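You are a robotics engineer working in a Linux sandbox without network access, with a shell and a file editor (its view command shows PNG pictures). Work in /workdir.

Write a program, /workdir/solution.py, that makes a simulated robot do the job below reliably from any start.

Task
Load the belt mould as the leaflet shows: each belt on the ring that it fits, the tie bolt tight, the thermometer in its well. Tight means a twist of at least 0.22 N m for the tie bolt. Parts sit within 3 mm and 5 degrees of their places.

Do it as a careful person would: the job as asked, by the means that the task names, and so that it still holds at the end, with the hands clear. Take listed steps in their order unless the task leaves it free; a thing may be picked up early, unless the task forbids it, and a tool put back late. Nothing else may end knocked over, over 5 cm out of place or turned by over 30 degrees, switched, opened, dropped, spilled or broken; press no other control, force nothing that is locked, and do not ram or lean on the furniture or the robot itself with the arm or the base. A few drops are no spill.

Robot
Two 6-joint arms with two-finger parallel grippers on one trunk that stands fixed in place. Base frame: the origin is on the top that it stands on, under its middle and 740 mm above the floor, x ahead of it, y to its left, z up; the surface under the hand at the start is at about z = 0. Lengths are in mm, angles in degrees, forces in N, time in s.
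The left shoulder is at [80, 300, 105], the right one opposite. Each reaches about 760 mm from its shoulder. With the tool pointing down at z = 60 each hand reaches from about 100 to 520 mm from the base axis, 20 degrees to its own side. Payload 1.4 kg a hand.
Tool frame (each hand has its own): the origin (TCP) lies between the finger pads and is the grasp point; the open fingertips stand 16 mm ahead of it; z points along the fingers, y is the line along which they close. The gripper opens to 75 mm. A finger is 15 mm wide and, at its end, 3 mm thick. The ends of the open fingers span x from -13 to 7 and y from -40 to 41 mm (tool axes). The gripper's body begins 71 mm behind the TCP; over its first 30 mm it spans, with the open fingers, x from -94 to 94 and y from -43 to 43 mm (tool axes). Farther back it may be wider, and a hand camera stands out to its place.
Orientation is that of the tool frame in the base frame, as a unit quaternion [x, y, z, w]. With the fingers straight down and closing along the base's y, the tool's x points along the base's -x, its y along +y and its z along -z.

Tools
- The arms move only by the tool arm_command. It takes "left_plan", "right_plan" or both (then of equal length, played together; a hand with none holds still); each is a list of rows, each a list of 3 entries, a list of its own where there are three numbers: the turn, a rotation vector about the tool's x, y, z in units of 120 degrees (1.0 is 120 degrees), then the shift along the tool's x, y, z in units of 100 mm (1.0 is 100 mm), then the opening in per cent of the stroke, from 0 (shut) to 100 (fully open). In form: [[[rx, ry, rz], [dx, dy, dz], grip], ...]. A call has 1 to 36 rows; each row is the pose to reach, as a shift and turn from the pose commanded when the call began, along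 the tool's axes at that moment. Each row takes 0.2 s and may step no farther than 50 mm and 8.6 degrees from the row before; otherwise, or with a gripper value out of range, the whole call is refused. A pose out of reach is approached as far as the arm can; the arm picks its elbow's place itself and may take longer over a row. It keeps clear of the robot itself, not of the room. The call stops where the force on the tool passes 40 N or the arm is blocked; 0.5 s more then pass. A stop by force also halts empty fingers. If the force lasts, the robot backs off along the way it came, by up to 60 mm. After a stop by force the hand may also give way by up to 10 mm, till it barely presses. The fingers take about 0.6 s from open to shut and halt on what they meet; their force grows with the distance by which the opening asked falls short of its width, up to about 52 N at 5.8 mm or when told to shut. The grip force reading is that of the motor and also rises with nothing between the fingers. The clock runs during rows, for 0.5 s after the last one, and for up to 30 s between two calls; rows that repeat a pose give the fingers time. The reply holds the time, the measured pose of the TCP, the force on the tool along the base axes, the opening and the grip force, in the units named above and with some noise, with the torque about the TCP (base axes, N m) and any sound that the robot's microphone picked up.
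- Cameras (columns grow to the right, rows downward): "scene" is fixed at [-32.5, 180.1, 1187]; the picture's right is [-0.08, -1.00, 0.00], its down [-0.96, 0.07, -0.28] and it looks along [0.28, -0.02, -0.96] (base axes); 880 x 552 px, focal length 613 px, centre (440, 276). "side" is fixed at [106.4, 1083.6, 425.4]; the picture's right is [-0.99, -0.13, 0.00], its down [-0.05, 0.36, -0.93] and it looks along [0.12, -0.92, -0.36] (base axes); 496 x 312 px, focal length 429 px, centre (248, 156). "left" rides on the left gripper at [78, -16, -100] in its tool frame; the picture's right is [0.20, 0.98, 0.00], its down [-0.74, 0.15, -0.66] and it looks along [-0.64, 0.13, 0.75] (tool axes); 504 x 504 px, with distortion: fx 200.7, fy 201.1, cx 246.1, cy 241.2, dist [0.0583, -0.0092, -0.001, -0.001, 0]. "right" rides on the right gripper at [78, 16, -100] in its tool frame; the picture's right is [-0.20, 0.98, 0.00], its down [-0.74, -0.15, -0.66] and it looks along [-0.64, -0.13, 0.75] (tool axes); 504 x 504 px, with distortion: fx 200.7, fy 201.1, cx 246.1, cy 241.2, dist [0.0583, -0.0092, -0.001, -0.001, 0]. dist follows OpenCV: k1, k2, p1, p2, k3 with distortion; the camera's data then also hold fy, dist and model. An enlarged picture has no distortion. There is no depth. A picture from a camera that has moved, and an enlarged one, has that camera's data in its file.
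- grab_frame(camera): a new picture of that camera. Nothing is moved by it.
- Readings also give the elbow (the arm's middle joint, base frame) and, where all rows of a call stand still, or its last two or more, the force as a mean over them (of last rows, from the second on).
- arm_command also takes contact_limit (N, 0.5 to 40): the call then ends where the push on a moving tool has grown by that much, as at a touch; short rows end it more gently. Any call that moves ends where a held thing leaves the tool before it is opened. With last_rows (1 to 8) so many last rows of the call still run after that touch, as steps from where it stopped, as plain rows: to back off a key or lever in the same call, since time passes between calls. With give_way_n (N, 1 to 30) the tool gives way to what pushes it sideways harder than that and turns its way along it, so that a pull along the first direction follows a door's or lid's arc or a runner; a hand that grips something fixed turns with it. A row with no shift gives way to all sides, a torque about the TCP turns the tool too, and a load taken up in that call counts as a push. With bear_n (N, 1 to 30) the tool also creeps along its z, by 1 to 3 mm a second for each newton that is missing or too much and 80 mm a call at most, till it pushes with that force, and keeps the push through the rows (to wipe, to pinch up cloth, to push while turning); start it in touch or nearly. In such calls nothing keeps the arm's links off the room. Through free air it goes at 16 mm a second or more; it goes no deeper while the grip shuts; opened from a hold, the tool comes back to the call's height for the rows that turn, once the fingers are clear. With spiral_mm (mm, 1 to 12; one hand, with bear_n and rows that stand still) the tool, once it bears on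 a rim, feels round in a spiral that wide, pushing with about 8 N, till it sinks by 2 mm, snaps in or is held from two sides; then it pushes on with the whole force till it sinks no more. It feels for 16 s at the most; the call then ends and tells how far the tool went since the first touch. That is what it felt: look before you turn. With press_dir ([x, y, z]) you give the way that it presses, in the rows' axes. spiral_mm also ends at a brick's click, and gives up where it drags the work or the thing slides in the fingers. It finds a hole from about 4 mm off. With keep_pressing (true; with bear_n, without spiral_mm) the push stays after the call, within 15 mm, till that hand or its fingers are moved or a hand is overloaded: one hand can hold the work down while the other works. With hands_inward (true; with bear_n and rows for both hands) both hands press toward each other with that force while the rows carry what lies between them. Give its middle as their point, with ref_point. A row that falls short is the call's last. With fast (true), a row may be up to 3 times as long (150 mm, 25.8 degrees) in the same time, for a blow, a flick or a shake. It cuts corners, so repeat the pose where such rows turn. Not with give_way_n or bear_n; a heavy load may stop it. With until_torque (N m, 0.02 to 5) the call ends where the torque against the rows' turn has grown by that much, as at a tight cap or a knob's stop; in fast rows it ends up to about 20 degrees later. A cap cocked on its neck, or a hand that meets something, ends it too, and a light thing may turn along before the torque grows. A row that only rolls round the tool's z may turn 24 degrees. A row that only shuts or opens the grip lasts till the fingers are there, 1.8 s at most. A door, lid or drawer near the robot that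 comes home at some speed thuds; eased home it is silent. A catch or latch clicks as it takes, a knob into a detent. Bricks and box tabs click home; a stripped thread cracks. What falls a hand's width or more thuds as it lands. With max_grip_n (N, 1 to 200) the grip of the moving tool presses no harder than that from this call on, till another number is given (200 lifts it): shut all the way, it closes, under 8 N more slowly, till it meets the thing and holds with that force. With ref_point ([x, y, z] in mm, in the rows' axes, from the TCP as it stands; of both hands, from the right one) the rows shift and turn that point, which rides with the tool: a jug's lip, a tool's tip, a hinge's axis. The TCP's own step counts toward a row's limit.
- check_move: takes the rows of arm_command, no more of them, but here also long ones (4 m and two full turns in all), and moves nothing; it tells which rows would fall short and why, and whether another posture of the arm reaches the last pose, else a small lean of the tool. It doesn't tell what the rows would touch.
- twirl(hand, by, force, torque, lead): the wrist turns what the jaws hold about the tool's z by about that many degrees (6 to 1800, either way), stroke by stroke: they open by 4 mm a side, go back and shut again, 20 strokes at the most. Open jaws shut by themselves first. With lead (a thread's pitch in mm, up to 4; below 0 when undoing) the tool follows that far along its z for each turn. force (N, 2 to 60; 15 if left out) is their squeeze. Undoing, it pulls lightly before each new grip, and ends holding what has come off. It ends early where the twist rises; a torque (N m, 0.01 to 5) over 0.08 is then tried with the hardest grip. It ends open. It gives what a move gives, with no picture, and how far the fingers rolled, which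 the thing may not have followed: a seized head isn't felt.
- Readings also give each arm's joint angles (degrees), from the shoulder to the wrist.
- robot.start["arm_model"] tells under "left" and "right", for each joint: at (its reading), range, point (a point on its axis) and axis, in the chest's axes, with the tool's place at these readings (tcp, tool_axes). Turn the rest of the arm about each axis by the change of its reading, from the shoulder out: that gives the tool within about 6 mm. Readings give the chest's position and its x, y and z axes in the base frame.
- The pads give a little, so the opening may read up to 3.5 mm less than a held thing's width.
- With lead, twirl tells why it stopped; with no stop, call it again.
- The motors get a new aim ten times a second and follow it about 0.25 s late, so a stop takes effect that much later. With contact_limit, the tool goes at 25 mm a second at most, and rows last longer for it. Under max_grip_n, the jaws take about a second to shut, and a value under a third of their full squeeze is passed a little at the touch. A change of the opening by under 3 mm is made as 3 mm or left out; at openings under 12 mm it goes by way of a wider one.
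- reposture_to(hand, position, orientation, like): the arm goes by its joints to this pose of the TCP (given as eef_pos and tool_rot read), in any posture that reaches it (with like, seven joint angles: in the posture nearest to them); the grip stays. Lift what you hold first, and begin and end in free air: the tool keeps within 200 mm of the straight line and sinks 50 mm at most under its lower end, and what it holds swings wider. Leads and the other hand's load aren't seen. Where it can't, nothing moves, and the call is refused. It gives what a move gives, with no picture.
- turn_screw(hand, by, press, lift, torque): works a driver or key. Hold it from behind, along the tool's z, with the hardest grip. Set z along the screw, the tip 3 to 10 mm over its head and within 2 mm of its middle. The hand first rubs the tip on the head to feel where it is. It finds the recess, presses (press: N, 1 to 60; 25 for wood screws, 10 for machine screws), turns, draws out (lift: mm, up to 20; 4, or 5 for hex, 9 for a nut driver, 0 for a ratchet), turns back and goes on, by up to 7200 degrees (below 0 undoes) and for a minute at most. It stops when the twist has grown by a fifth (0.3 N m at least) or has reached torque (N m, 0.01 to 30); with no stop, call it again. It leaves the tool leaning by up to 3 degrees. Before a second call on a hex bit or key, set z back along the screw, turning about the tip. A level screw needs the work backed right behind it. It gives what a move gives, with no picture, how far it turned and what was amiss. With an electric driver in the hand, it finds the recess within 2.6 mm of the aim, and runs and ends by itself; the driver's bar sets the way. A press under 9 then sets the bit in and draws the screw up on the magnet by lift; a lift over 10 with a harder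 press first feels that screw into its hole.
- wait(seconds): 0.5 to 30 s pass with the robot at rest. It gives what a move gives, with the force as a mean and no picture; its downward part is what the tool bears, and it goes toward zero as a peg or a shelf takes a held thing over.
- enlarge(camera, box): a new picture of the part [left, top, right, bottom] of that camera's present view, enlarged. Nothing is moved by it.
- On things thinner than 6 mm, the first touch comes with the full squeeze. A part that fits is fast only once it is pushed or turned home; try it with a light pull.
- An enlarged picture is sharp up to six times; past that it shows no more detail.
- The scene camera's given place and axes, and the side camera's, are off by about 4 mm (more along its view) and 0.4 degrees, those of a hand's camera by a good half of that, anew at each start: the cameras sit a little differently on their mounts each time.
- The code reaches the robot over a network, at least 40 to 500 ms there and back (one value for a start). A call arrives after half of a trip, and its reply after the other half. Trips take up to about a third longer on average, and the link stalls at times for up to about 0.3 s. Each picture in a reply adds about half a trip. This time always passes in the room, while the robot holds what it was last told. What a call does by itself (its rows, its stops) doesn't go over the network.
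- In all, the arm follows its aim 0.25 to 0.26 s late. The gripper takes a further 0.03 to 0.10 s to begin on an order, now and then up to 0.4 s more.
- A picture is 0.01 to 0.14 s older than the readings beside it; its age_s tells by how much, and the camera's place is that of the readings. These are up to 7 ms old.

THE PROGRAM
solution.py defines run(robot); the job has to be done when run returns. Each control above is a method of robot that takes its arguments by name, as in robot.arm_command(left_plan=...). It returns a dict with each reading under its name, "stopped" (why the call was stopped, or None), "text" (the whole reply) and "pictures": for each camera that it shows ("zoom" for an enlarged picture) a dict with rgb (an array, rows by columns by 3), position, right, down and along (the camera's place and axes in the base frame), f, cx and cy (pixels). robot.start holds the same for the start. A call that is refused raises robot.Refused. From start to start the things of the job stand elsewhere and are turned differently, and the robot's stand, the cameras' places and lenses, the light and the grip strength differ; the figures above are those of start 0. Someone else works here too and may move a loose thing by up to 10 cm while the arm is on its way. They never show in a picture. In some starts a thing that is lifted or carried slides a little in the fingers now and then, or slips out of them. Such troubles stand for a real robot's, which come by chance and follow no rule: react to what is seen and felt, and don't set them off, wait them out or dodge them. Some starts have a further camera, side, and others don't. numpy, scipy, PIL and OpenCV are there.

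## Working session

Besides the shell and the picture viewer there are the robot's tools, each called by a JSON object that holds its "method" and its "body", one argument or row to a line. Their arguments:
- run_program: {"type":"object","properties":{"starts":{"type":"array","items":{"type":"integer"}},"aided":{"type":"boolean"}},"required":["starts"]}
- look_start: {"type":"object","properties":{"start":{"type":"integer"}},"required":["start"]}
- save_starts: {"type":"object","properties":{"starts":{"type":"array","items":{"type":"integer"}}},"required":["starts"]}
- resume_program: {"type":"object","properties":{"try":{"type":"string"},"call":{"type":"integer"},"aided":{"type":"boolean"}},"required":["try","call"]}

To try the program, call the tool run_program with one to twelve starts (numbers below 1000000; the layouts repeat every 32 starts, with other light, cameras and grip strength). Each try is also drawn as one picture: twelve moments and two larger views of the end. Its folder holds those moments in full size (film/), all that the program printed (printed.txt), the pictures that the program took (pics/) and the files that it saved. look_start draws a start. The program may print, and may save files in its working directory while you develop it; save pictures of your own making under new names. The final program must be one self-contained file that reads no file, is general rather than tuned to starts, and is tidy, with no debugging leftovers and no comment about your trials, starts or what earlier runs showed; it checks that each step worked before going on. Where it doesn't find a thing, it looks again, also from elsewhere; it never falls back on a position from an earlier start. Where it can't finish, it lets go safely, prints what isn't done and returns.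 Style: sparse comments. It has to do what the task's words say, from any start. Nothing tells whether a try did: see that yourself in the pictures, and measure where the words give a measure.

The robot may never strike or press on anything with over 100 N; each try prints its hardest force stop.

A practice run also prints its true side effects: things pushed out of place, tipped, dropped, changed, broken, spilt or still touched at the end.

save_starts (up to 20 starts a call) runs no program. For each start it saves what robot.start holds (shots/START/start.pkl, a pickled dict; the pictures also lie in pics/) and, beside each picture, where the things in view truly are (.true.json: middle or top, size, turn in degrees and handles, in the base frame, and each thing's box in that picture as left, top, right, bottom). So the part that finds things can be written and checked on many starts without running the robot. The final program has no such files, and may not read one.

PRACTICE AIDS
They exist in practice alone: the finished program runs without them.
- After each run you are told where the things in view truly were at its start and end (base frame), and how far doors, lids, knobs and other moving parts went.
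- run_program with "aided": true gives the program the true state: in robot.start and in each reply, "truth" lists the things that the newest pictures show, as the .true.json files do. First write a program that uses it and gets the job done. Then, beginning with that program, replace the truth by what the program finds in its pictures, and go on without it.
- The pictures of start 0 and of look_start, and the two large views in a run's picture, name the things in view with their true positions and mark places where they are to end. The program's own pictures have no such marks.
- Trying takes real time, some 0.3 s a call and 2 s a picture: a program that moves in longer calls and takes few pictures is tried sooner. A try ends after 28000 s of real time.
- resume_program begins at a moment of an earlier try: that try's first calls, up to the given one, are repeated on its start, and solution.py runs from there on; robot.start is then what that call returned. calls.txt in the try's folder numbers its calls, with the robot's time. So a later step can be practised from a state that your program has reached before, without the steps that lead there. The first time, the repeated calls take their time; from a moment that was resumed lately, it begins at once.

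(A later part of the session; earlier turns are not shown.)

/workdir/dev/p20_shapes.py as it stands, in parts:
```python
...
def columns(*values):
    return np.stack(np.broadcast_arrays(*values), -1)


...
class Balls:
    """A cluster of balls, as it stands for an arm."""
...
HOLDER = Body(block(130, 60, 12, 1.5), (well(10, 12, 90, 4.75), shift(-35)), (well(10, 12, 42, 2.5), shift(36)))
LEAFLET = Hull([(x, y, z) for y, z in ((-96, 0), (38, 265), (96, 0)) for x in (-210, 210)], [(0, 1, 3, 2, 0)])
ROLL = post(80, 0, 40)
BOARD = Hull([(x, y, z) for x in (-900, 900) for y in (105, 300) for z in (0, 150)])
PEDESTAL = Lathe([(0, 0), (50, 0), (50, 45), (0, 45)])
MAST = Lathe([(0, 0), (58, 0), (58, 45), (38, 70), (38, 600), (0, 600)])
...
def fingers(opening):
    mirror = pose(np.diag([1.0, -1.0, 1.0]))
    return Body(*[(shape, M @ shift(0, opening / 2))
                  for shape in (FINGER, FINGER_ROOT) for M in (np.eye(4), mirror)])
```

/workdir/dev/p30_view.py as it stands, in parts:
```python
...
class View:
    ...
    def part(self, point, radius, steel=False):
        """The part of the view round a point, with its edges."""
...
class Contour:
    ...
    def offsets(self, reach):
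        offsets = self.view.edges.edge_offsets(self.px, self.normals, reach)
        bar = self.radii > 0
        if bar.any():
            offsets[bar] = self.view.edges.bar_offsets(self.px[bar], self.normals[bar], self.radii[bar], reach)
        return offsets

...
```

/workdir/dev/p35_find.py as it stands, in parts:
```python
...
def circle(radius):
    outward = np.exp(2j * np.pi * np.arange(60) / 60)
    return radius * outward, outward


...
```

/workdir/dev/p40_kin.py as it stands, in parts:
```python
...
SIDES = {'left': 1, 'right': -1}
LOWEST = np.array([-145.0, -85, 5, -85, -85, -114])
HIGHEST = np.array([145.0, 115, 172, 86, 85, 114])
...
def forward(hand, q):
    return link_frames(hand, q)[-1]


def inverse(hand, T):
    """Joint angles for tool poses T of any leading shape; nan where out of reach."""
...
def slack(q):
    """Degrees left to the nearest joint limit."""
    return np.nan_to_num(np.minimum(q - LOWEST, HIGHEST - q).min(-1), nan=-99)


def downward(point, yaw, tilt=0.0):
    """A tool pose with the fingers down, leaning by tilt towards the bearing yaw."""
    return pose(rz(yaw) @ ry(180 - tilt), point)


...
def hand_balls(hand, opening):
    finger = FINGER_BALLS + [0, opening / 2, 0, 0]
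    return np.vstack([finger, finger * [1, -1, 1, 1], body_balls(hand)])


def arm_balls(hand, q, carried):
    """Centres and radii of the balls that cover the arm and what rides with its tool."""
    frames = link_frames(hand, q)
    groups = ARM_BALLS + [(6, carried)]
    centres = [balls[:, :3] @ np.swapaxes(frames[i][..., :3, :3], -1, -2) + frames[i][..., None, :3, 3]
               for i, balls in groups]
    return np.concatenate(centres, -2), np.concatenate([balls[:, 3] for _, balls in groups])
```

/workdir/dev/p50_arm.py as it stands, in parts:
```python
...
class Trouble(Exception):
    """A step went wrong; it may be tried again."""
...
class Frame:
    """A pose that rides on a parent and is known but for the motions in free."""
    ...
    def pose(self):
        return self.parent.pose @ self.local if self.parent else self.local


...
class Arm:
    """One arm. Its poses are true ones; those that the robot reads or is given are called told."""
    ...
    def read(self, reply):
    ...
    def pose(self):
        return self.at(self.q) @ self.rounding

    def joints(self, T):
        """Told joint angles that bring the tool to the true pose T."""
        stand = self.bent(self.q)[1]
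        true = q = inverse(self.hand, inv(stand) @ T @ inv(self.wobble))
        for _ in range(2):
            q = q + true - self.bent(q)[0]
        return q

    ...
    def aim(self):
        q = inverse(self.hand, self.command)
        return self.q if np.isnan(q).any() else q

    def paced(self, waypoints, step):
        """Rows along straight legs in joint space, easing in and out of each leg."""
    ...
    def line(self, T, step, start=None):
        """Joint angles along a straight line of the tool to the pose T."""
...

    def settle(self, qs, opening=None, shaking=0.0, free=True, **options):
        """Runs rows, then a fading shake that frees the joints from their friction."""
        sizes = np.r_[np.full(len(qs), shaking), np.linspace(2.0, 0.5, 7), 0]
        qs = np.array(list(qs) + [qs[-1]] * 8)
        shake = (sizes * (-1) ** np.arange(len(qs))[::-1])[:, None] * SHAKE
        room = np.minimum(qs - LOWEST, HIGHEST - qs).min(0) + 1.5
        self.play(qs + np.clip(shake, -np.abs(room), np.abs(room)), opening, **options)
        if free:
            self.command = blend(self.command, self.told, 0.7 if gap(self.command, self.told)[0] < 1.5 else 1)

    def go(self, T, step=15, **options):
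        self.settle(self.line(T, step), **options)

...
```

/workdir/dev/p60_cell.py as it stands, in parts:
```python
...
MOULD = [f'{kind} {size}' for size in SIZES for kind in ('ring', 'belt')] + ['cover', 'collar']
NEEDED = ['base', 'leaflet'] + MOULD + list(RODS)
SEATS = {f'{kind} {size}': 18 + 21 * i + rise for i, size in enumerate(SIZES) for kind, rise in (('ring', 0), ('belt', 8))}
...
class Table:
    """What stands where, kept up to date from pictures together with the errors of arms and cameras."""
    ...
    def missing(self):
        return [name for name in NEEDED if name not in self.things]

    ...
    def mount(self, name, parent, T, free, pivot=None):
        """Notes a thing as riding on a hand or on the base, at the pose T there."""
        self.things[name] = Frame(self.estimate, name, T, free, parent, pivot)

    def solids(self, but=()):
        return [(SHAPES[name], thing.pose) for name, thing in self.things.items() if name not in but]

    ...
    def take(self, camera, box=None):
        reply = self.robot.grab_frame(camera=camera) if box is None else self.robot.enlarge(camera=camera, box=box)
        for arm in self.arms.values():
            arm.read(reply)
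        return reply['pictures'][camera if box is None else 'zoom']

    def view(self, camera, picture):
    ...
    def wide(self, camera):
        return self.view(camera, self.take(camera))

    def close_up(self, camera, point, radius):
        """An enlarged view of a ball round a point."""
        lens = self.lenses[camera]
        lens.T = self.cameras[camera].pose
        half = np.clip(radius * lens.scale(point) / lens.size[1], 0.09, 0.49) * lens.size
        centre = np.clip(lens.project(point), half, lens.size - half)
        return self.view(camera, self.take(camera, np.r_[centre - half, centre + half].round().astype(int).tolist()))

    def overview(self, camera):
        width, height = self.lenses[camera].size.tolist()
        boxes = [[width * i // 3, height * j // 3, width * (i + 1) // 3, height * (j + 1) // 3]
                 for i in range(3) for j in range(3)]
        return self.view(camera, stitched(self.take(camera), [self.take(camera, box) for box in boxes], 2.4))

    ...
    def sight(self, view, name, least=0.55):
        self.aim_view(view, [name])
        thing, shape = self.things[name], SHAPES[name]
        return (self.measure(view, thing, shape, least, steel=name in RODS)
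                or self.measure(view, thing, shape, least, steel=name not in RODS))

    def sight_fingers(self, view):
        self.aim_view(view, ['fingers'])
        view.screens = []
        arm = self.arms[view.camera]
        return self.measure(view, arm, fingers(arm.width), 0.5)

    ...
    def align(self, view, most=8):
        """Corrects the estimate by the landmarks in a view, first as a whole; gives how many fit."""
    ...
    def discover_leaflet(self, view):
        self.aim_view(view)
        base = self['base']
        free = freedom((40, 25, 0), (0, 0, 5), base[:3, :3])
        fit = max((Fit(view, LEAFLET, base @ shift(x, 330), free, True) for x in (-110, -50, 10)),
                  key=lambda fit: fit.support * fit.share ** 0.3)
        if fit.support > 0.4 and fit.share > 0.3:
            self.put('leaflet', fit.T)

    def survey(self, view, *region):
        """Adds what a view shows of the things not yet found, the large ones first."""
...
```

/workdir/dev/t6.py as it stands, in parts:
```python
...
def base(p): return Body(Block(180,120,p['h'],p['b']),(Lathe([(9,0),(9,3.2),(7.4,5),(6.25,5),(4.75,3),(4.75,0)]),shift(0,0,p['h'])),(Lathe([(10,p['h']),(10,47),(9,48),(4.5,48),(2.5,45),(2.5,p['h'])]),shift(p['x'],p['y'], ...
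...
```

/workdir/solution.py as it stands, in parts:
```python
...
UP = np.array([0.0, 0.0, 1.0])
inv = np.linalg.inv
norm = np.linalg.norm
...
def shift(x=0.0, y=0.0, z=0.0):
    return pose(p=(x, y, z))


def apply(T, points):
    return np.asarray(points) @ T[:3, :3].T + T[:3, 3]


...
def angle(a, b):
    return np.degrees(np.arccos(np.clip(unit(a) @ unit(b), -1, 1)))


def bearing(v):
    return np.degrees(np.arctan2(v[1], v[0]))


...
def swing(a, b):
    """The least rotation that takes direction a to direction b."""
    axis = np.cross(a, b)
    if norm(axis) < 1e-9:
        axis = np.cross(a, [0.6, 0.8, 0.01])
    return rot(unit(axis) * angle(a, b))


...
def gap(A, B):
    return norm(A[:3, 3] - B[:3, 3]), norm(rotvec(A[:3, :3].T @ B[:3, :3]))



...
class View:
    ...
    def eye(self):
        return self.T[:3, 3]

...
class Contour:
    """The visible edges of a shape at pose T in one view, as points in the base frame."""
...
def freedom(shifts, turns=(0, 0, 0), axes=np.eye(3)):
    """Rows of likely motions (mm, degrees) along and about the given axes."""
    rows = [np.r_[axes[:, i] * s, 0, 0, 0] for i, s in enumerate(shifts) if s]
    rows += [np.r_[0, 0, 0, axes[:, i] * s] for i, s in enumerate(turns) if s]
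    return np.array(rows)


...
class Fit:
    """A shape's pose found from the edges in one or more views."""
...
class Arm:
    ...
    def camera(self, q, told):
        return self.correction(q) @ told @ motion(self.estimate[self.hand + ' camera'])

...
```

```bash
cd /workdir; python - <<'E'
p='dev/p20_shapes.py';s=open(p).read()
s=s.replace("(38, 265)","(53, 265)");open(p,'w').write(s)
p='dev/p60_cell.py';s=open(p).read()
s=s.replace("freedom((40, 25, 0), (0, 0, 5), base[:3, :3])","freedom((40, 20, 2), (1, 0, 4), base[:3, :3])").replace("shift(x, 330), free, True) for x in (-110, -50, 10)","shift(x, 340), free, True) for x in (-100, -50, 0)");open(p,'w').write(s)
p='dev/p40_kin.py';s=open(p).read()
s=s.replace('''def arm_balls(''','''def load_balls(shape, T):
    """Balls that cover a turned part, held at the pose T."""
    balls = []
    for z in np.linspace(shape.foot + 3, shape.top - 3, int((shape.top - shape.foot) / 11) + 2):
        r = np.flatnonzero(shape.section[int(z * 10) - 25:int(z * 10) + 30].any(0)).max() / 10
        around = circle(r - 3)[0][::6] if r > 7 else np.zeros(1)
        balls.append(columns(around.real, around.imag, z, 3.5 if r > 7 else r + 1))
    balls = np.vstack(balls)
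    return np.c_[apply(T, balls[:, :3]), balls[:, 3]]


def arm_balls(''');open(p,'w').write(s)
p='dev/p50_arm.py';s=open(p).read()
s=s.replace('''    def settle(self, qs, opening=None, shaking=0.0, free=True, **options):
        """Runs rows, then a fading shake that frees the joints from their friction."""
        sizes = np.r_[np.full(len(qs), shaking), np.linspace(2.0, 0.5, 7), 0]
''','''    def settle(self, qs, opening=None, shake=2.0, shaking=0.0, free=True, **options):
        """Runs rows, then a fading shake that frees the joints from their friction."""
        sizes = np.r_[np.full(len(qs), shaking), np.linspace(shake, 0.5, 7), 0]
''');open(p,'w').write(s)
E
cat > dev/p70_plan.py <<'E'


# ---------------------------------------------------------------- moving about

PARKED = np.array([0, -27.7, 96.6, 33.1, 0, 0])
EFFORT = np.array([6.0, 6.0, 5.0, 3.5, 3.0, 1.5])


def shortfall(value, enough):
    """A cost that grows from 0 to 1 as a margin shrinks from enough to nothing."""
    return np.clip(1 - value / enough, 0, None) ** 2


def lifted(T, height):
    return shift(z=height) @ T


def tool_turns(yaws, tilts):
    return np.array([[downward((0, 0, 0), yaw, tilt) for yaw in yaws] for tilt in tilts])


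def placed_at(turns, inner, point):
    """Tool poses that bring the point inner of the tool frame to a given point."""
    poses = turns.copy()
    poses[..., :3, 3] = point - turns[..., :3, :3] @ inner
    return poses


class Room:
    """The free space for one arm, with what it holds."""

    def __init__(self, table, arm, opening=None, but=(), alone=False):
        self.arm = arm
        self.carried = self.riding(table, arm, arm.opening if opening is None else opening)
        self.solids = table.solids([*but, *(each.load for each in table.arms.values())]) + [(MAST, np.eye(4))]
        self.solids += [(PEDESTAL, shift(*each.foot)) for each in table.arms.values()]
        if 'leaflet' in table.things:
            self.solids.append((BOARD, table['leaflet']))
        for other in table.arms.values():
            if other is not arm and not alone:
                carried = self.riding(table, other, other.width, but)
                self.solids.append((Balls(*other.balls(other.q, carried)), np.eye(4)))

    @staticmethod
    def riding(table, arm, opening, but=()):
        balls = [hand_balls(arm.hand, opening)]
        if arm.load and arm.load not in but:
            balls.append(load_balls(SHAPES[arm.load], table.things[arm.load].local))
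        return np.vstack(balls)

    def gaps(self, qs, floor=0.0):
        """The least distance to anything, for each set of joint angles."""
        centres, radii = self.arm.balls(qs, self.carried)
        gaps = np.minimum(centres[..., 2] - radii - floor, 60)
        for shape, T in self.solids:
            near = np.nonzero(norm(centres - apply(T, shape.centre), axis=-1) - radii - shape.bound < np.minimum(gaps, 40))
            if len(near[0]):
                gaps[near] = np.minimum(gaps[near], shape.distance(apply(inv(T), centres[near])) - radii[near[-1]])
        riding = slice(-len(self.carried), None)
        own = norm(centres[:, riding, None] - centres[:, None, :7], axis=-1) - radii[riding, None] - radii[:7]
        return np.minimum(gaps.min(1), own.min((1, 2)) + 5)

    def costs(self, paths, least=2.0, enough=12.0, floor=-15.0):
        """How awkward each path of tool poses is (the first axis runs along it); inf where it cannot be."""
        qs = self.arm.joints(np.asarray(paths))
        play = slack(qs).min(0)
        able = play > 2
        costs = np.full(play.shape, np.inf)
        if able.any():
            gaps = np.min([self.gaps(q[able], floor) for q in qs], 0)
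            stretch = shortfall(qs[..., 2].min(0)[able] - 14, 30)
            costs[able] = np.where(gaps < least, np.inf, 4 * shortfall(gaps, enough) + 2 * shortfall(play[able], 12) + stretch)
        return costs

    def route(self, start, goal):
        """Waypoints in joint space, from a road map whose roads are checked as they are wanted."""
        floor = 10.0
        least = min(6.0, self.gaps(np.array([start, goal]), floor).min() - 1.5)
        random = np.random.default_rng(1)
        for spread in (0.7, 1.5, 2.5):
            t = random.random((250, 1))
            noise = random.normal(size=(250, 6)) * random.random((250, 1)) * spread * [18, 25, 25, 10, 12, 12]
            noise[:, 3] -= noise[:, 1] + noise[:, 2]
            high = [np.r_[q[0], PARKED[1:4], q[4:] * k] for q in (start, goal) for k in (0, 1)]
            nodes = np.clip(np.vstack([start + t * (goal - start) + noise, high]), LOWEST + 3, HIGHEST - 3)
            nodes = np.vstack([start, goal, nodes[self.gaps(nodes, floor) > 20]])
            lengths = cdist(nodes * EFFORT, nodes * EFFORT)
            costs, checked = lengths + 30, set()
            while len(checked) < 250:
                total, before = dijkstra(costs, indices=0, return_predecessors=True)
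                if total[1] > 1e6:
                    break
                path = [1]
                while path[0]:
                    path.insert(0, before[path[0]])
                roads = [road for road in zip(path, path[1:]) if road not in checked]
                if not roads:
                    return list(nodes[path])
                for i, j in roads:
                    gaps = self.gaps(np.linspace(nodes[i], nodes[j], int(lengths[i, j] / 14) + 3), floor)
                    toll = lengths[i, j] * 4 * shortfall(gaps, 30).mean() if gaps.min() > least else 1e7
                    costs[i, j] = costs[j, i] = costs[i, j] + toll
                    checked |= {(i, j), (j, i)}
        raise Trouble(f'no free way for the {self.arm.hand} arm')


class Mover:
    """Takes the arms from place to place, and their cameras to what they are to see."""

    def __init__(self, table):
        self.table, self.arms = table, list(table.arms.values())

    def other(self, arm):
        return next(each for each in self.arms if each is not arm)

    def travel(self, arm, goal, opening=None, settle=True):
        """Goes to a tool pose or to joint angles, by a free way."""
        goal = arm.joints(goal) if goal.ndim == 2 else goal
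        if slack(goal) < -1.5:
            raise Trouble(f'{arm.hand} arm cannot reach')
        room = Room(self.table, arm, max(arm.opening, opening or 0, arm.width))
        rows = arm.paced(room.route(arm.aim, goal), 28 if arm.load else 40)
        (arm.settle if settle else arm.play)(rows, opening)

    def park(self, arm, turn=75):
        goal = PARKED + [turn * SIDES[arm.hand], 0, 0, 0, 0, 0]
        if np.abs(arm.aim - goal).max() > 4:
            self.travel(arm, goal, settle=False)

    def vantage(self, arm, point, distance, aside=0):
        """A tool pose from which the hand's camera sees a point well, and its cost."""
        yaws, tilts = np.arange(-60, 61, 15), np.arange(-30, 56, 5)
        turns = tool_turns(bearing(point - arm.foot) + yaws, tilts)
        poses = placed_at(turns, np.array([-5, 0, distance]), point)
        costs = Room(self.table, arm, alone=True).costs([poses], 20, 45, 0)
        costs += np.abs(yaws - aside) / 30 + np.abs(tilts[:, None]) / 25
        best = np.unravel_index(costs.argmin(), costs.shape)
        return poses[best], costs[best]

    def behold(self, arm, point, distance=170, aside=0):
        """Brings a hand's camera to look at a point; gives its wide view, or None if it cannot."""
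        T, cost = self.vantage(arm, point, distance, aside)
        if np.isinf(cost):
            return None
        self.park(self.other(arm))
        self.travel(arm, T)
        view = self.table.wide(arm.hand)
        self.table.sight_fingers(view)
        self.table.align(view)
        return view

    def unfold(self):
        """Lifts both hands from where they start to above all that stands on the table."""
        for arm in self.arms:
            arm.play(arm.paced([arm.aim, np.r_[arm.aim[0], PARKED[1:]]], 40))

    def look_from_above(self, wanted):
        """Surveys with the fixed camera, with the arms swung here and there, until the wanted things are found."""
        for turns in ((80, 80), (-5, -5), (40, 120), (120, 40)):
            if all(name in self.table.things for name in wanted):
                return
            for arm, turn in zip(self.arms, turns):
                self.park(arm, turn)
            self.table.survey(self.table.overview('scene'))

    def look_around(self, wanted):
        """Goes over the table with the hands' cameras, until the wanted things are found."""
        spots = apply(self.table['base'], [(x, y, 0) for x in (0, -220, 220, -440, 440) for y in (-150, 120)])
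        for spot in spots:
            if all(name in self.table.things for name in wanted):
                return
            view = self.behold(min(self.arms, key=lambda arm: self.vantage(arm, spot, 210)[1]), spot, 210)
            if view:
                self.table.survey(view, spot[:2] - 230, spot[:2] + 230)

    def calibrate(self, arm):
        """Looks at known things from several postures, which shows the errors of the arm."""
        points = [self.table.middle(name) for name in self.table.things if name in ('base', *ROUND)]
        points.sort(key=lambda point: norm(point - arm.foot))
        points = sorted(points[:7], key=lambda point: bearing(point - arm.foot))
        middle = np.mean(points, 0)
        for point, distance, aside in ((middle, 200, 0), (points[0], 150, -30), (points[-1], 150, 30),
                                       (self.table.middle('base'), 170, -30)):
            self.behold(arm, point, distance, aside)
E
cat > dev/p80_job.py <<'E'


# ---------------------------------------------------------------- stacking the mould

PAD = np.array([-1.5, 0.0, 8.0])
YAWS, TILTS = np.arange(-90, 91, 10), np.arange(-35, 51, 5)


def grip_width(name):
    return 2 * SHAPES[name].radius - 8 * name.startswith('ring')


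def pad_height(name, tilt):
    """How high on a part the pads go, so that the fingertips stay off the table or the flange."""
    dip = 6.5 * (np.cos(np.radians(tilt)) + np.abs(np.sin(np.radians(tilt))))
    return dip + (9.5 if name.startswith('ring') else 2.0)


class Stacker:
    """Puts rings, belts, cover and collar on the base."""

    def __init__(self, table, mover):
        self.table, self.mover = table, mover

    def seat(self, name):
        """Where a part belongs: on the axis of the part that it slips over."""
        below = ['base'] + [other for other in MOULD[:MOULD.index(name)] if not other.startswith('belt')]
        return np.r_[self.table[below[-1]][:2, 3], SEATS[name]]

    def holds(self, arm, name, foot, rises):
        """For each tilt, the best turn of the tool for holding a part that stands at foot, and its cost."""
        turns = tool_turns(bearing(foot - arm.foot) + YAWS, TILTS)
        poses = placed_at(turns, PAD, foot + pad_height(name, TILTS)[:, None, None] * UP)
        room = Room(self.table, arm, grip_width(name) + 12, [name] + ['base'] * (foot[2] > 10), alone=True)
        costs = room.costs([lifted(poses, rise) for rise in rises]) + np.abs(YAWS) / 80
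        best = np.arange(len(TILTS)), costs.argmin(1)
        return turns[best], costs[best] + np.abs(TILTS - 8) / 45

    def plan(self, name, foot, goal, arms):
        """The cheapest way to carry a part: (cost, arm, tilt, the tool's turn at each end)."""
        plans = []
        for arm in arms:
            (first, taking), (last, leaving) = self.holds(arm, name, foot, (0, 20, 50)), self.holds(arm, name, goal, (0, 35))
            i = (taking + leaving).argmin()
            plans.append((taking[i] + leaving[i], arm, TILTS[i], first[i], last[i]))
        return min(plans, key=lambda plan: plan[0])

    def inspect(self, arm, names, point, radius):
        """Takes a close look with the hand's camera; gives the names of the things that fit."""
        view = self.table.close_up(arm.hand, point, radius)
        return [name for name in names if self.table.sight(view, name)]

    def find_again(self, arm, name):
        """Seeks a thing that is not where it was."""
        table, was = self.table, self.table.middle(name)
        del table.things[name]
        table.survey(table.wide(arm.hand), was[:2] - 160, was[:2] + 160)
        raise Trouble(f'{name} was not where it had been seen')

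    def pick(self, arm, name, tilt, turn):
        table, width = self.table, grip_width(name)

        def grasp():
            return placed_at(turn, PAD, table[name][:3, 3] + pad_height(name, tilt) * UP)

        self.mover.park(self.mover.other(arm))
        self.mover.travel(arm, lifted(grasp(), 50), width + 12)
        if not self.inspect(arm, [name], table.middle(name), 70):
            self.find_again(arm, name)
        arm.go(lifted(grasp(), 22), shake=1.6)
        if not self.inspect(arm, [name], table.middle(name), 50):
            self.find_again(arm, name)
        arm.go(grasp(), 6, shake=1.3, shaking=0.8)
        arm.grip(0, max_grip_n=GRIP[name.split()[0]])
        if not -6 < arm.width - width < 2:
            arm.grip(width + 12)
            arm.go(lifted(grasp(), 50))
            raise Trouble(f'the grip on {name} failed')
        held = inv(arm.pose) @ table[name]
        held[1, 3] = 0
        arm.load = name
        self.doubt_hold(arm, held)
        arm.play(arm.line(lifted(arm.pose, 45), 10))

    def doubt_hold(self, arm, held=None, scale=1.0):
        """Allows for the load having slid in the fingers."""
        held = self.table.things[arm.load].local if held is None else held
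        free = freedom((1.5 * scale, 0.4, 1.5 * scale), (1, 2.5 * scale, 1))
        self.table.mount(arm.load, arm, held, free, PAD)

    def carrying(self, arm, turn, point):
        """The tool pose near a given turn that holds the load upright with its foot at a point."""
        held = self.table.things[arm.load].local
        level = pose(swing((turn @ held)[:3, 2], UP)) @ turn
        return placed_at(level, held[:3, 3], point)

    def place(self, arm, name, turn):
        table = self.table
        below = (['base'] + MOULD[:MOULD.index(name)])[-3:]
        touch = 13 if name.startswith('belt') else 5

        def over(height):
            return self.carrying(arm, turn, self.seat(name) + height * UP)

        self.mover.travel(arm, over(touch + 25))
        for step in range(5):
            self.doubt_hold(arm)
            seen = self.inspect(arm, below + [name], self.seat(name) + 10 * UP, 60)
            if name not in seen or len(seen) < 2:
                raise Trouble(f'{name} is not seen over the mould')
            if step and norm((table[name][:3, 3] - self.seat(name))[:2]) < 0.7:
                break
            arm.go(over(touch + 5), 8, shake=1.6)
        arm.go(over(-0.5), 3, shake=1.2, shaking=0.8, free=False)
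        self.let_go(arm, name)

    def let_go(self, arm, name):
        table = self.table
        arm.grip(grip_width(name) + 12)
        arm.load = None
        T = inv(table['base']) @ shift(*self.seat(name))
        table.mount(name, table.things['base'], T, freedom((2, 2, 2), (3, 3, 0)))
        arm.command = arm.told
        arm.go(lifted(arm.pose, 32), 8)
        below = (['base'] + MOULD[:MOULD.index(name)])[-3:]
        seen = self.inspect(arm, below + [name], table.middle(name), 60)
        off, tilt = table[name][:3, 3] - self.seat(name), angle(table[name][:3, 2], UP)
        print(name, 'off', off.round(1), round(tilt, 1), len(seen))
        table.mount(name, table.things['base'], T, freedom((0.5, 0.5, 0.2)))

    def stack(self, name):
        table = self.table
        cost, arm, tilt, first, last = self.plan(name, table[name][:3, 3], self.seat(name), self.mover.arms)
        print(name, arm.hand, round(cost, 1), tilt)
        if np.isinf(cost):
            raise Trouble('no direct plan')
        self.pick(arm, name, tilt, first)
        self.place(arm, name, last)


GRIP = {'ring': 25, 'belt': 5, 'cover': 25, 'collar': 25}
E
cat > dev/dbg.py <<'E'


# ---- dev hooks
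import pickle,time,os
from PIL import Image
np.set_printoptions(precision=1,suppress=True,linewidth=200)
LOG=open('log.txt','w');CROPS=[];T0=time.time();NCALL=[0]
def log(*a): print('%4.0f c%d'%(time.time()-T0,NCALL[0]),*a,file=LOG,flush=True)
_print=print
def print(*a,**k):
    if 'file' not in k: log('#',*a)
    _print(*a,**k)
class Counted:
    def __init__(s,r): s.r=r;s.start=r.start;s.Refused=r.Refused;s.truth={}
    def __getattr__(s,k):
        f=getattr(s.r,k)
        def g(**kw):
            NCALL[0]+=1;r=f(**kw);s.last=r;return r
        return g
def _dots(im,view,shape,T,f,steel):
    v=view.part(apply(T,shape.centre),shape.bound,steel);k=Contour(v,shape,T)
    if len(k.px):
        for p,o in zip(k.px-v.c+view.c,k.offsets(2.3)):
            cv2.circle(im,tuple(np.int32(f(p)*16)),12,(0,255,0) if abs(o)<1.3 else (255,0,0),-1,cv2.LINE_AA,4)
_measure=Table.measure
def measure(self,view,frame,shape,least=0.55,blur=1.0,steel=False):
    name=next((n for n,s in SHAPES.items() if s is shape),'fingers' if isinstance(frame,Arm) else 'group')
    before=inv(view.T)@frame.pose;last={}
    init=Fit.__init__
    def spy(f,*a,**k): init(f,*a,**k);last['f']=f
    Fit.__init__=spy
    try: r=_measure(self,view,frame,shape,least,blur,steel)
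    finally: Fit.__init__=init
    f=last.get('f')
    if f is not None:
        log('   see',view.camera,name,'OK' if r else 'no','sup %.2f sh %.2f'%(f.support,f.share),'moved',apply(f.T,shape.centre)-f.pivot,'%.1f'%gap(f.T,f.start)[1])
        if view.rgb.shape[1]<900:
            if not hasattr(view,'im'): view.im=view.rgb.copy();view.n=NCALL[0]
            if name!='group':
                _dots(view.im,view,shape,f.T,lambda p:p,steel)
                Image.fromarray(view.im).save('v%03d.jpg'%view.n,quality=88)
    return r
Table.measure=measure
_settle=Arm.settle
def settle(self,qs,*a,**k):
    _settle(self,qs,*a,**k);W=forward(self.hand,qs[-1])
    log('  settle',self.hand,len(qs),'err',self.told[:3,3]-W[:3,3],'%.1f'%gap(self.told,W)[1],'q',self.q.round(),'F',self.reply[self.hand+'_force'],'w',self.width)
Arm.settle=settle
_grip=Arm.grip
def grip(self,*a,**k):
    _grip(self,*a,**k);log('  grip',a,k,self.width,self.reply[self.hand+'_gripper_force'])
Arm.grip=grip
def checkpoint(table,tag):
    robot=table.robot;table.robot=None
    for a in table.arms.values(): a.robot=None
    keep={c:v.traced for c,v in table.lenses.items()}
    st=dict(x=table.estimate.x,P=table.estimate.P,slots=table.estimate.slots,
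      things={n:(t.anchor,t.free,t.parent and (t.parent.hand if isinstance(t.parent,Arm) else t.parent.key),t.pivot) for n,t in table.things.items()},
      arms={h:(a.command,a.opening,a.load,a.camera.anchor) for h,a in table.arms.items()},call=NCALL[0],pics=PICS[0])
    pickle.dump(st,open(f'ck_{tag}.pkl','wb'));table.robot=robot
    for a in table.arms.values(): a.robot=robot
    log('checkpoint',tag)
PICS=[None]
def begin(robot):
    r=Counted(robot);PICS[0]=robot.start['pictures'];return Table(r)
def restore(robot,path):
    st=pickle.load(open(path,'rb'));r=Counted(robot);r.start=dict(robot.start,pictures=st['pics']);PICS[0]=st['pics'];NCALL[0]=st['call']
    t=Table(r)
    for h,(c,o,l,m) in st['arms'].items(): a=t.arms[h];a.command,a.opening,a.load=c,o,l;a.camera.anchor=m;a.camera.pivot=m[:3,3]
    for n,(A,F,p,v) in sorted(st['things'].items(),key=lambda kv:kv[1][2] is not None):
        t.things[n]=Frame(t.estimate,n,A,F,p and (t.arms.get(p) or t.things[p]),v)
    t.estimate.x,t.estimate.P,t.estimate.slots=st['x'],st['P'],st['slots']
    return t
E
cat > dev/e6.py <<'E'

def run(robot):
    table=begin(robot);mover=Mover(table);st=Stacker(table,mover)
    mover.unfold();mover.look_from_above(NEEDED);print('missing',table.missing())
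    for arm in mover.arms:
        mover.calibrate(arm);log(table.estimate[arm.hand],table.estimate[arm.hand+' camera'])
    log({n:table.middle(n) for n in table.things})
    checkpoint(table,'cal')
    for name in MOULD[:2]:
        try: st.stack(name)
        except Trouble as e: print(e);break
        checkpoint(table,name.replace(' ',''))
E
cat > mk <<'E'
#!/bin/bash
cd /workdir; if [ -z "$1" ]; then cat dev/p[0-9]*.py > solution.py; else cat dev/p[0-9]*.py dev/dbg.py dev/$1.py > solution.py; fi; python -m pyflakes solution.py 2>/dev/null | head; python -m py_compile solution.py
E
chmod +x mk; ./mk e6
```

```text
(no output)
```

{"method": "run_program", "body": {
  "starts": [0]
}}

```text
start 0: the program crashed; ended at 15 s after 5 calls; force stops 0; side effects: none; picture: runs/010_start0/film.png
truly, at the start (base frame, mm): largest mould ring middle [167.0, 234.0, 13.0], turned -67.0 degrees; uncured belt middle [151.0, 83.0, 6.0], turned -8.0 degrees; large mould ring middle [423.0, 148.0, 13.0], turned -117.0 degrees; uncured belt middle [555.0, -265.0, 6.0], turned 108.0 degrees; medium mould ring middle [320.0, 329.0, 13.0], turned -162.0 degrees; uncured belt middle [462.0, -383.0, 6.0], turned 103.0 degrees; small mould ring middle [383.0, 523.0, 13.0], turned 25.0 degrees; uncured belt middle [411.0, 18.0, 6.0], turned 110.0 degrees; smallest mould ring middle [172.0, 412.0, 13.0], turned -86.0 degrees; uncured belt middle [321.0, -124.0, 6.0], turned 156.0 degrees; mould cover middle [476.0, 253.0, 10.0], turned 76.0 degrees; thrust collar middle [486.0, -29.0, 8.0], turned 46.0 degrees; dial thermometer middle [606.0, -382.0, 34.0], turned -117.0 degrees; tie bolt middle [301.0, -312.0, 12.0], turned 32.0 degrees; bolt holder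 middle [455.0, -230.0, 45.0], turned -90.0 degrees; mould base middle [305.0, 100.0, 24.0], turned -90.0 degrees
truly, at the end (base frame, mm): largest mould ring middle [167.0, 234.0, 13.0], turned -67.0 degrees; uncured belt middle [151.0, 83.0, 6.0], turned -8.0 degrees; large mould ring middle [423.0, 148.0, 13.0], turned -117.0 degrees; uncured belt middle [555.0, -265.0, 6.0], turned 108.0 degrees; medium mould ring middle [320.0, 329.0, 13.0], turned -162.0 degrees; uncured belt middle [462.0, -383.0, 6.0], turned 103.0 degrees; small mould ring middle [383.0, 523.0, 13.0], turned 25.0 degrees; uncured belt middle [411.0, 18.0, 6.0], turned 110.0 degrees; smallest mould ring middle [172.0, 412.0, 13.0], turned -86.0 degrees; uncured belt middle [321.0, -124.0, 6.0], turned 156.0 degrees; mould cover middle [476.0, 253.0, 10.0], turned 76.0 degrees; thrust collar middle [486.0, -29.0, 8.0], turned 46.0 degrees; dial thermometer middle [606.0, -382.0, 34.0], turned -117.0 degrees; tie bolt middle [301.0, -312.0, 12.0], turned 32.0 degrees
Traceback (most recent call last):
  File "solution.py", line 1648, in run
    mover.unfold();mover.look_from_above(NEEDED);print('missing',table.missing())
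                   ~~~~~~~~~~~~~~~~~~~~~^^^^^^^^
  File "solution.py", line 1410, in look_from_above
    self.table.survey(self.table.overview('scene'))
                      ~~~~~~~~~~~~~~~~~~~^^^^^^^^^
  File "solution.py", line 1158, in overview
    return self.view(camera, stitched(self.take(camera), [self.take(camera, box) for box in boxes], 2.4))
                                      ~~~~~~~~~^^^^^^^^
  File "solution.py", line 1135, in take
    arm.read(reply)
    ~~~~~~~~^^^^^^^
  File "solution.py", line 967, in read
    angles = np.array(reply[f'{self.hand}_joint angles'])[[0, 1, 3, 4, 5, 6]]
                      ~~~~~^^^^^^^^^^^^^^^^^^^^^^^^^^^^^
KeyError: 'left_joint angles'
```

```bash
cd /workdir; python - <<'E'
p='dev/p60_cell.py';s=open(p).read()
s=s.replace('''        reply = self.robot.grab_frame(camera=camera) if box is None else self.robot.enlarge(camera=camera, box=box)
        for arm in self.arms.values():
            arm.read(reply)
        return reply['pictures'][camera if box is None else 'zoom']
''','''        if box is None:
            return self.robot.grab_frame(camera=camera)['pictures'][camera]
        return self.robot.enlarge(camera=camera, box=box)['pictures']['zoom']
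''');open(p,'w').write(s)
E
wc -l dev/p*.py; ./mk e6
```

```text
   92 dev/p10_geom.py
  191 dev/p20_shapes.py
  300 dev/p30_view.py
  174 dev/p35_find.py
  108 dev/p40_kin.py
  200 dev/p50_arm.py
  180 dev/p60_cell.py
  184 dev/p70_plan.py
  141 dev/p80_job.py
 1570 total
```

{"method": "run_program", "body": {
  "starts": [0]
}}

```text
start 0: the program crashed; ended at 20 s after 14 calls; force stops 0; side effects: none; picture: runs/011_start0/film.png
truly, at the start (base frame, mm): largest mould ring middle [167.0, 234.0, 13.0], turned -67.0 degrees; uncured belt middle [151.0, 83.0, 6.0], turned -8.0 degrees; large mould ring middle [423.0, 148.0, 13.0], turned -117.0 degrees; uncured belt middle [555.0, -265.0, 6.0], turned 108.0 degrees; medium mould ring middle [320.0, 329.0, 13.0], turned -162.0 degrees; uncured belt middle [462.0, -383.0, 6.0], turned 103.0 degrees; small mould ring middle [383.0, 523.0, 13.0], turned 25.0 degrees; uncured belt middle [411.0, 18.0, 6.0], turned 110.0 degrees; smallest mould ring middle [172.0, 412.0, 13.0], turned -86.0 degrees; uncured belt middle [321.0, -124.0, 6.0], turned 156.0 degrees; mould cover middle [476.0, 253.0, 10.0], turned 76.0 degrees; thrust collar middle [486.0, -29.0, 8.0], turned 46.0 degrees; dial thermometer middle [606.0, -382.0, 34.0], turned -117.0 degrees; tie bolt middle [301.0, -312.0, 12.0], turned 32.0 degrees; bolt holder middle [455.0, -230.0, 45.0], turned -90.0 degrees; mould base middle [305.0, 100.0, 24.0], turned -90.0 degrees
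truly, at the end (base frame, mm): largest mould ring middle [167.0, 234.0, 13.0], turned -67.0 degrees; uncured belt middle [151.0, 83.0, 6.0], turned -8.0 degrees; large mould ring middle [423.0, 148.0, 13.0], turned -117.0 degrees; uncured belt middle [555.0, -265.0, 6.0], turned 108.0 degrees; medium mould ring middle [320.0, 329.0, 13.0], turned -162.0 degrees; uncured belt middle [462.0, -383.0, 6.0], turned 103.0 degrees; small mould ring middle [383.0, 523.0, 13.0], turned 25.0 degrees; uncured belt middle [411.0, 18.0, 6.0], turned 110.0 degrees; smallest mould ring middle [172.0, 412.0, 13.0], turned -86.0 degrees; uncured belt middle [321.0, -124.0, 6.0], turned 156.0 degrees; mould cover middle [476.0, 253.0, 10.0], turned 76.0 degrees; thrust collar middle [486.0, -29.0, 8.0], turned 46.0 degrees; dial thermometer middle [606.0, -382.0, 34.0], turned -117.0 degrees; tie bolt middle [301.0, -312.0, 12.0], turned 32.0 degrees
missing []
Traceback (most recent call last):
  File "solution.py", line 1653, in run
    try: st.stack(name)
         ~~~~~~~~^^^^^^
  File "solution.py", line 1562, in stack
    cost, arm, tilt, first, last = self.plan(name, table[name][:3, 3], self.seat(name), self.mover.arms)
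                                   ~~~~~~~~~^^^^^^^^^^^^^^^^^^^^^^^^^^^^^^^^^^^^^^^^^^^^^^^^^^^^^^^^^^^^
  File "solution.py", line 1472, in plan
    (first, taking), (last, leaving) = self.holds(arm, name, foot, (0, 20, 50)), self.holds(arm, name, goal, (0, 35))
                                       ~~~~~~~~~~^^^^^^^^^^^^^^^^^^^^^^^^^^^^^^
  File "solution.py", line 1463, in holds
    room = Room(self.table, arm, grip_width(name) + 12, [name] + ['base'] * (foot[2] > 10), alone=True)
                                                                 ~~~~~~~~~^~~~~~~~~~~~~~~~
TypeError: can't multiply sequence by non-int of type 'numpy.bool'
```

```bash
cd /workdir; sed -i "s/\[name\] + \['base'\] \* (foot\[2\] > 10)/[name, 'base'] if foot[2] > 10 else [name]/" dev/p80_job.py
cat >> dev/dv.py <<'E'
class Fake:
    Refused=Exception
    def __init__(s,start): s.start=pickle.load(open(f'/workdir/shots/{start%32}/start.pkl','rb'))
def offline(path,start):
    st=pickle.load(open(path,'rb'));t=Table(Fake(start))
    for h,(c,o,l,m) in st['arms'].items():
        a=t.arms[h];a.command=a.told=c;a.q=inverse(h,c);a.opening,a.load=o,l;a.camera.anchor=m;a.width=o
    for n,(A,F,p,v) in sorted(st['things'].items(),key=lambda kv:kv[1][2] is not None):
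        t.things[n]=Frame(t.estimate,n,A,F,p and (t.arms.get(p) or t.things[p]),v)
    t.estimate.x,t.estimate.P,t.estimate.slots=st['x'],st['P'],st['slots']
    return t
def why(room,q):
    c,r=room.arm.balls(np.array([q]),room.carried);c=c[0];o=[]
    for sh,T in room.solids:
        d=sh.distance(apply(inv(T),c))-r;o.append((round(d.min()),next((n for n,x in SHAPES.items() if x is sh),type(sh).__name__),int(d.argmin())))
    return sorted(o)[:3],round((c[:,2]-r).min()),room.gaps(np.array([q])).round()
E
cat > /tmp/a.py <<'E'
exec(open('/workdir/dev/dv.py').read())
t=offline('runs/011_start0/ck_cal.pkl',0);m=Mover(t);a=m.arms[0]
print(why(Room(t,a),a.q)); print(m.vantage(a,t.middle('base'),170))
E
python /tmp/a.py
```

```text
([(10, 'Lathe', 0), (88, 'ring 60', 0), (99, 'ring 36', 0)], 55, array([10.]))
(array([[  0.15,   0.98,   0.09, 287.51],
       [  0.85,  -0.18,   0.49,  15.82],
       [  0.5 ,   0.  ,  -0.87, 159.22],
       [  0.  ,   0.  ,   0.  ,   1.  ]]), np.float64(inf))
```

```bash
cd /workdir; sed -i "s/for each in table.arms.values()\]$/for each in table.arms.values() if each is not arm]/" dev/p70_plan.py; grep -n PEDESTAL dev/p70_plan.py
cat > /tmp/a.py <<'E'
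exec(open('/workdir/dev/dv.py').read())
t=offline('runs/011_start0/ck_cal.pkl',0);m=Mover(t);a=m.arms[0];st=Stacker(t,m)
for a in m.arms:
    T,c=m.vantage(a,t.middle('base'),170);t0=time.time();r=Room(t,a).route(a.q,a.joints(T));print(c,T[:3,3],np.array(r).round(),time.time()-t0)
for n in MOULD:
    t0=time.time();p=st.plan(n,t[n][:3,3],st.seat(n),m.arms);print(n,round(p[0],1),p[1].hand,p[2],round(time.time()-t0,1))
    t.mount(n,t.things['base'],inv(t['base'])@shift(*st.seat(n)),freedom((1,1,1)))
E
python /tmp/a.py; ./mk e6
```

```text
36:        self.solids += [(PEDESTAL, shift(*each.foot)) for each in table.arms.values() if each is not arm]
0.5146410504340994 [275.58 117.46 176.05] [[ 80. -28.  97.  33.   0.   0.]
 [-40.   3.  89.  77.  -1.   0.]] 0.027426958084106445
0.8 [269.07  41.6  167.54] [[-80. -28.  97.  33.  -0.  -0.]
 [ 58.  20.  70.  68.   1.   0.]] 0.02632737159729004
ring 60 0.6 left 10 0.2
belt 60 0.9 right 10 0.3
ring 54 0.2 left 10 0.2
belt 54 1.1 right 15 0.1
ring 48 0.2 left 10 0.2
belt 48 1.1 right 15 0.2
ring 42 0.2 left 10 0.1
belt 42 1.1 left 10 0.2
ring 36 0.6 left 10 0.1
belt 36 1.1 left 15 0.2
cover 0.7 left 10 0.1
collar 2.9 left 25 0.1
```

{"method": "run_program", "body": {
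  "starts": [0]
}}

```text
start 0: the program ran to its end; ended at 124 s after 42 calls; force stops 0; side effects: mould ring is still touched; picture: runs/012_start0/film.png
truly, at the start (base frame, mm): largest mould ring middle [167.0, 234.0, 13.0], turned -67.0 degrees; uncured belt middle [151.0, 83.0, 6.0], turned -8.0 degrees; large mould ring middle [423.0, 148.0, 13.0], turned -117.0 degrees; uncured belt middle [555.0, -265.0, 6.0], turned 108.0 degrees; medium mould ring middle [320.0, 329.0, 13.0], turned -162.0 degrees; uncured belt middle [462.0, -383.0, 6.0], turned 103.0 degrees; small mould ring middle [383.0, 523.0, 13.0], turned 25.0 degrees; uncured belt middle [411.0, 18.0, 6.0], turned 110.0 degrees; smallest mould ring middle [172.0, 412.0, 13.0], turned -86.0 degrees; uncured belt middle [321.0, -124.0, 6.0], turned 156.0 degrees; mould cover middle [476.0, 253.0, 10.0], turned 76.0 degrees; thrust collar middle [486.0, -29.0, 8.0], turned 46.0 degrees; dial thermometer middle [606.0, -382.0, 34.0], turned -117.0 degrees; tie bolt middle [301.0, -312.0, 12.0], turned 32.0 degrees; bolt holder middle [455.0, -230.0, 45.0], turned -90.0 degrees; mould base middle [305.0, 100.0, 24.0], turned -90.0 degrees
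truly, at the end (base frame, mm): largest mould ring middle [304.0, 101.0, 57.0], turned -114.0 degrees; uncured belt middle [151.0, 83.0, 6.0], turned -8.0 degrees; large mould ring middle [423.0, 148.0, 13.0], turned -117.0 degrees; uncured belt middle [555.0, -265.0, 6.0], turned 108.0 degrees; medium mould ring middle [320.0, 329.0, 13.0], turned -162.0 degrees; uncured belt middle [462.0, -383.0, 6.0], turned 103.0 degrees; small mould ring middle [383.0, 523.0, 13.0], turned 25.0 degrees; uncured belt middle [411.0, 18.0, 6.0], turned 110.0 degrees; smallest mould ring middle [172.0, 412.0, 13.0], turned -86.0 degrees; uncured belt middle [321.0, -124.0, 6.0], turned 156.0 degrees; mould cover middle [476.0, 253.0, 10.0], turned 76.0 degrees; thrust collar middle [486.0, -29.0, 8.0], turned 46.0 degrees; dial thermometer middle [606.0, -382.0, 34.0], turned -117.0 degrees; tie bolt middle [301.0, -312.0, 12.0], turned 32.0 degrees; mould base middle [305.0, 100.0, 24.0], turned -90.0 degrees; leaflet middle [651.0, 82.0, 133.0], turned -91.0 degrees
missing []
ring 60 left 0.6 5
ring 60 is not seen over the mould
```

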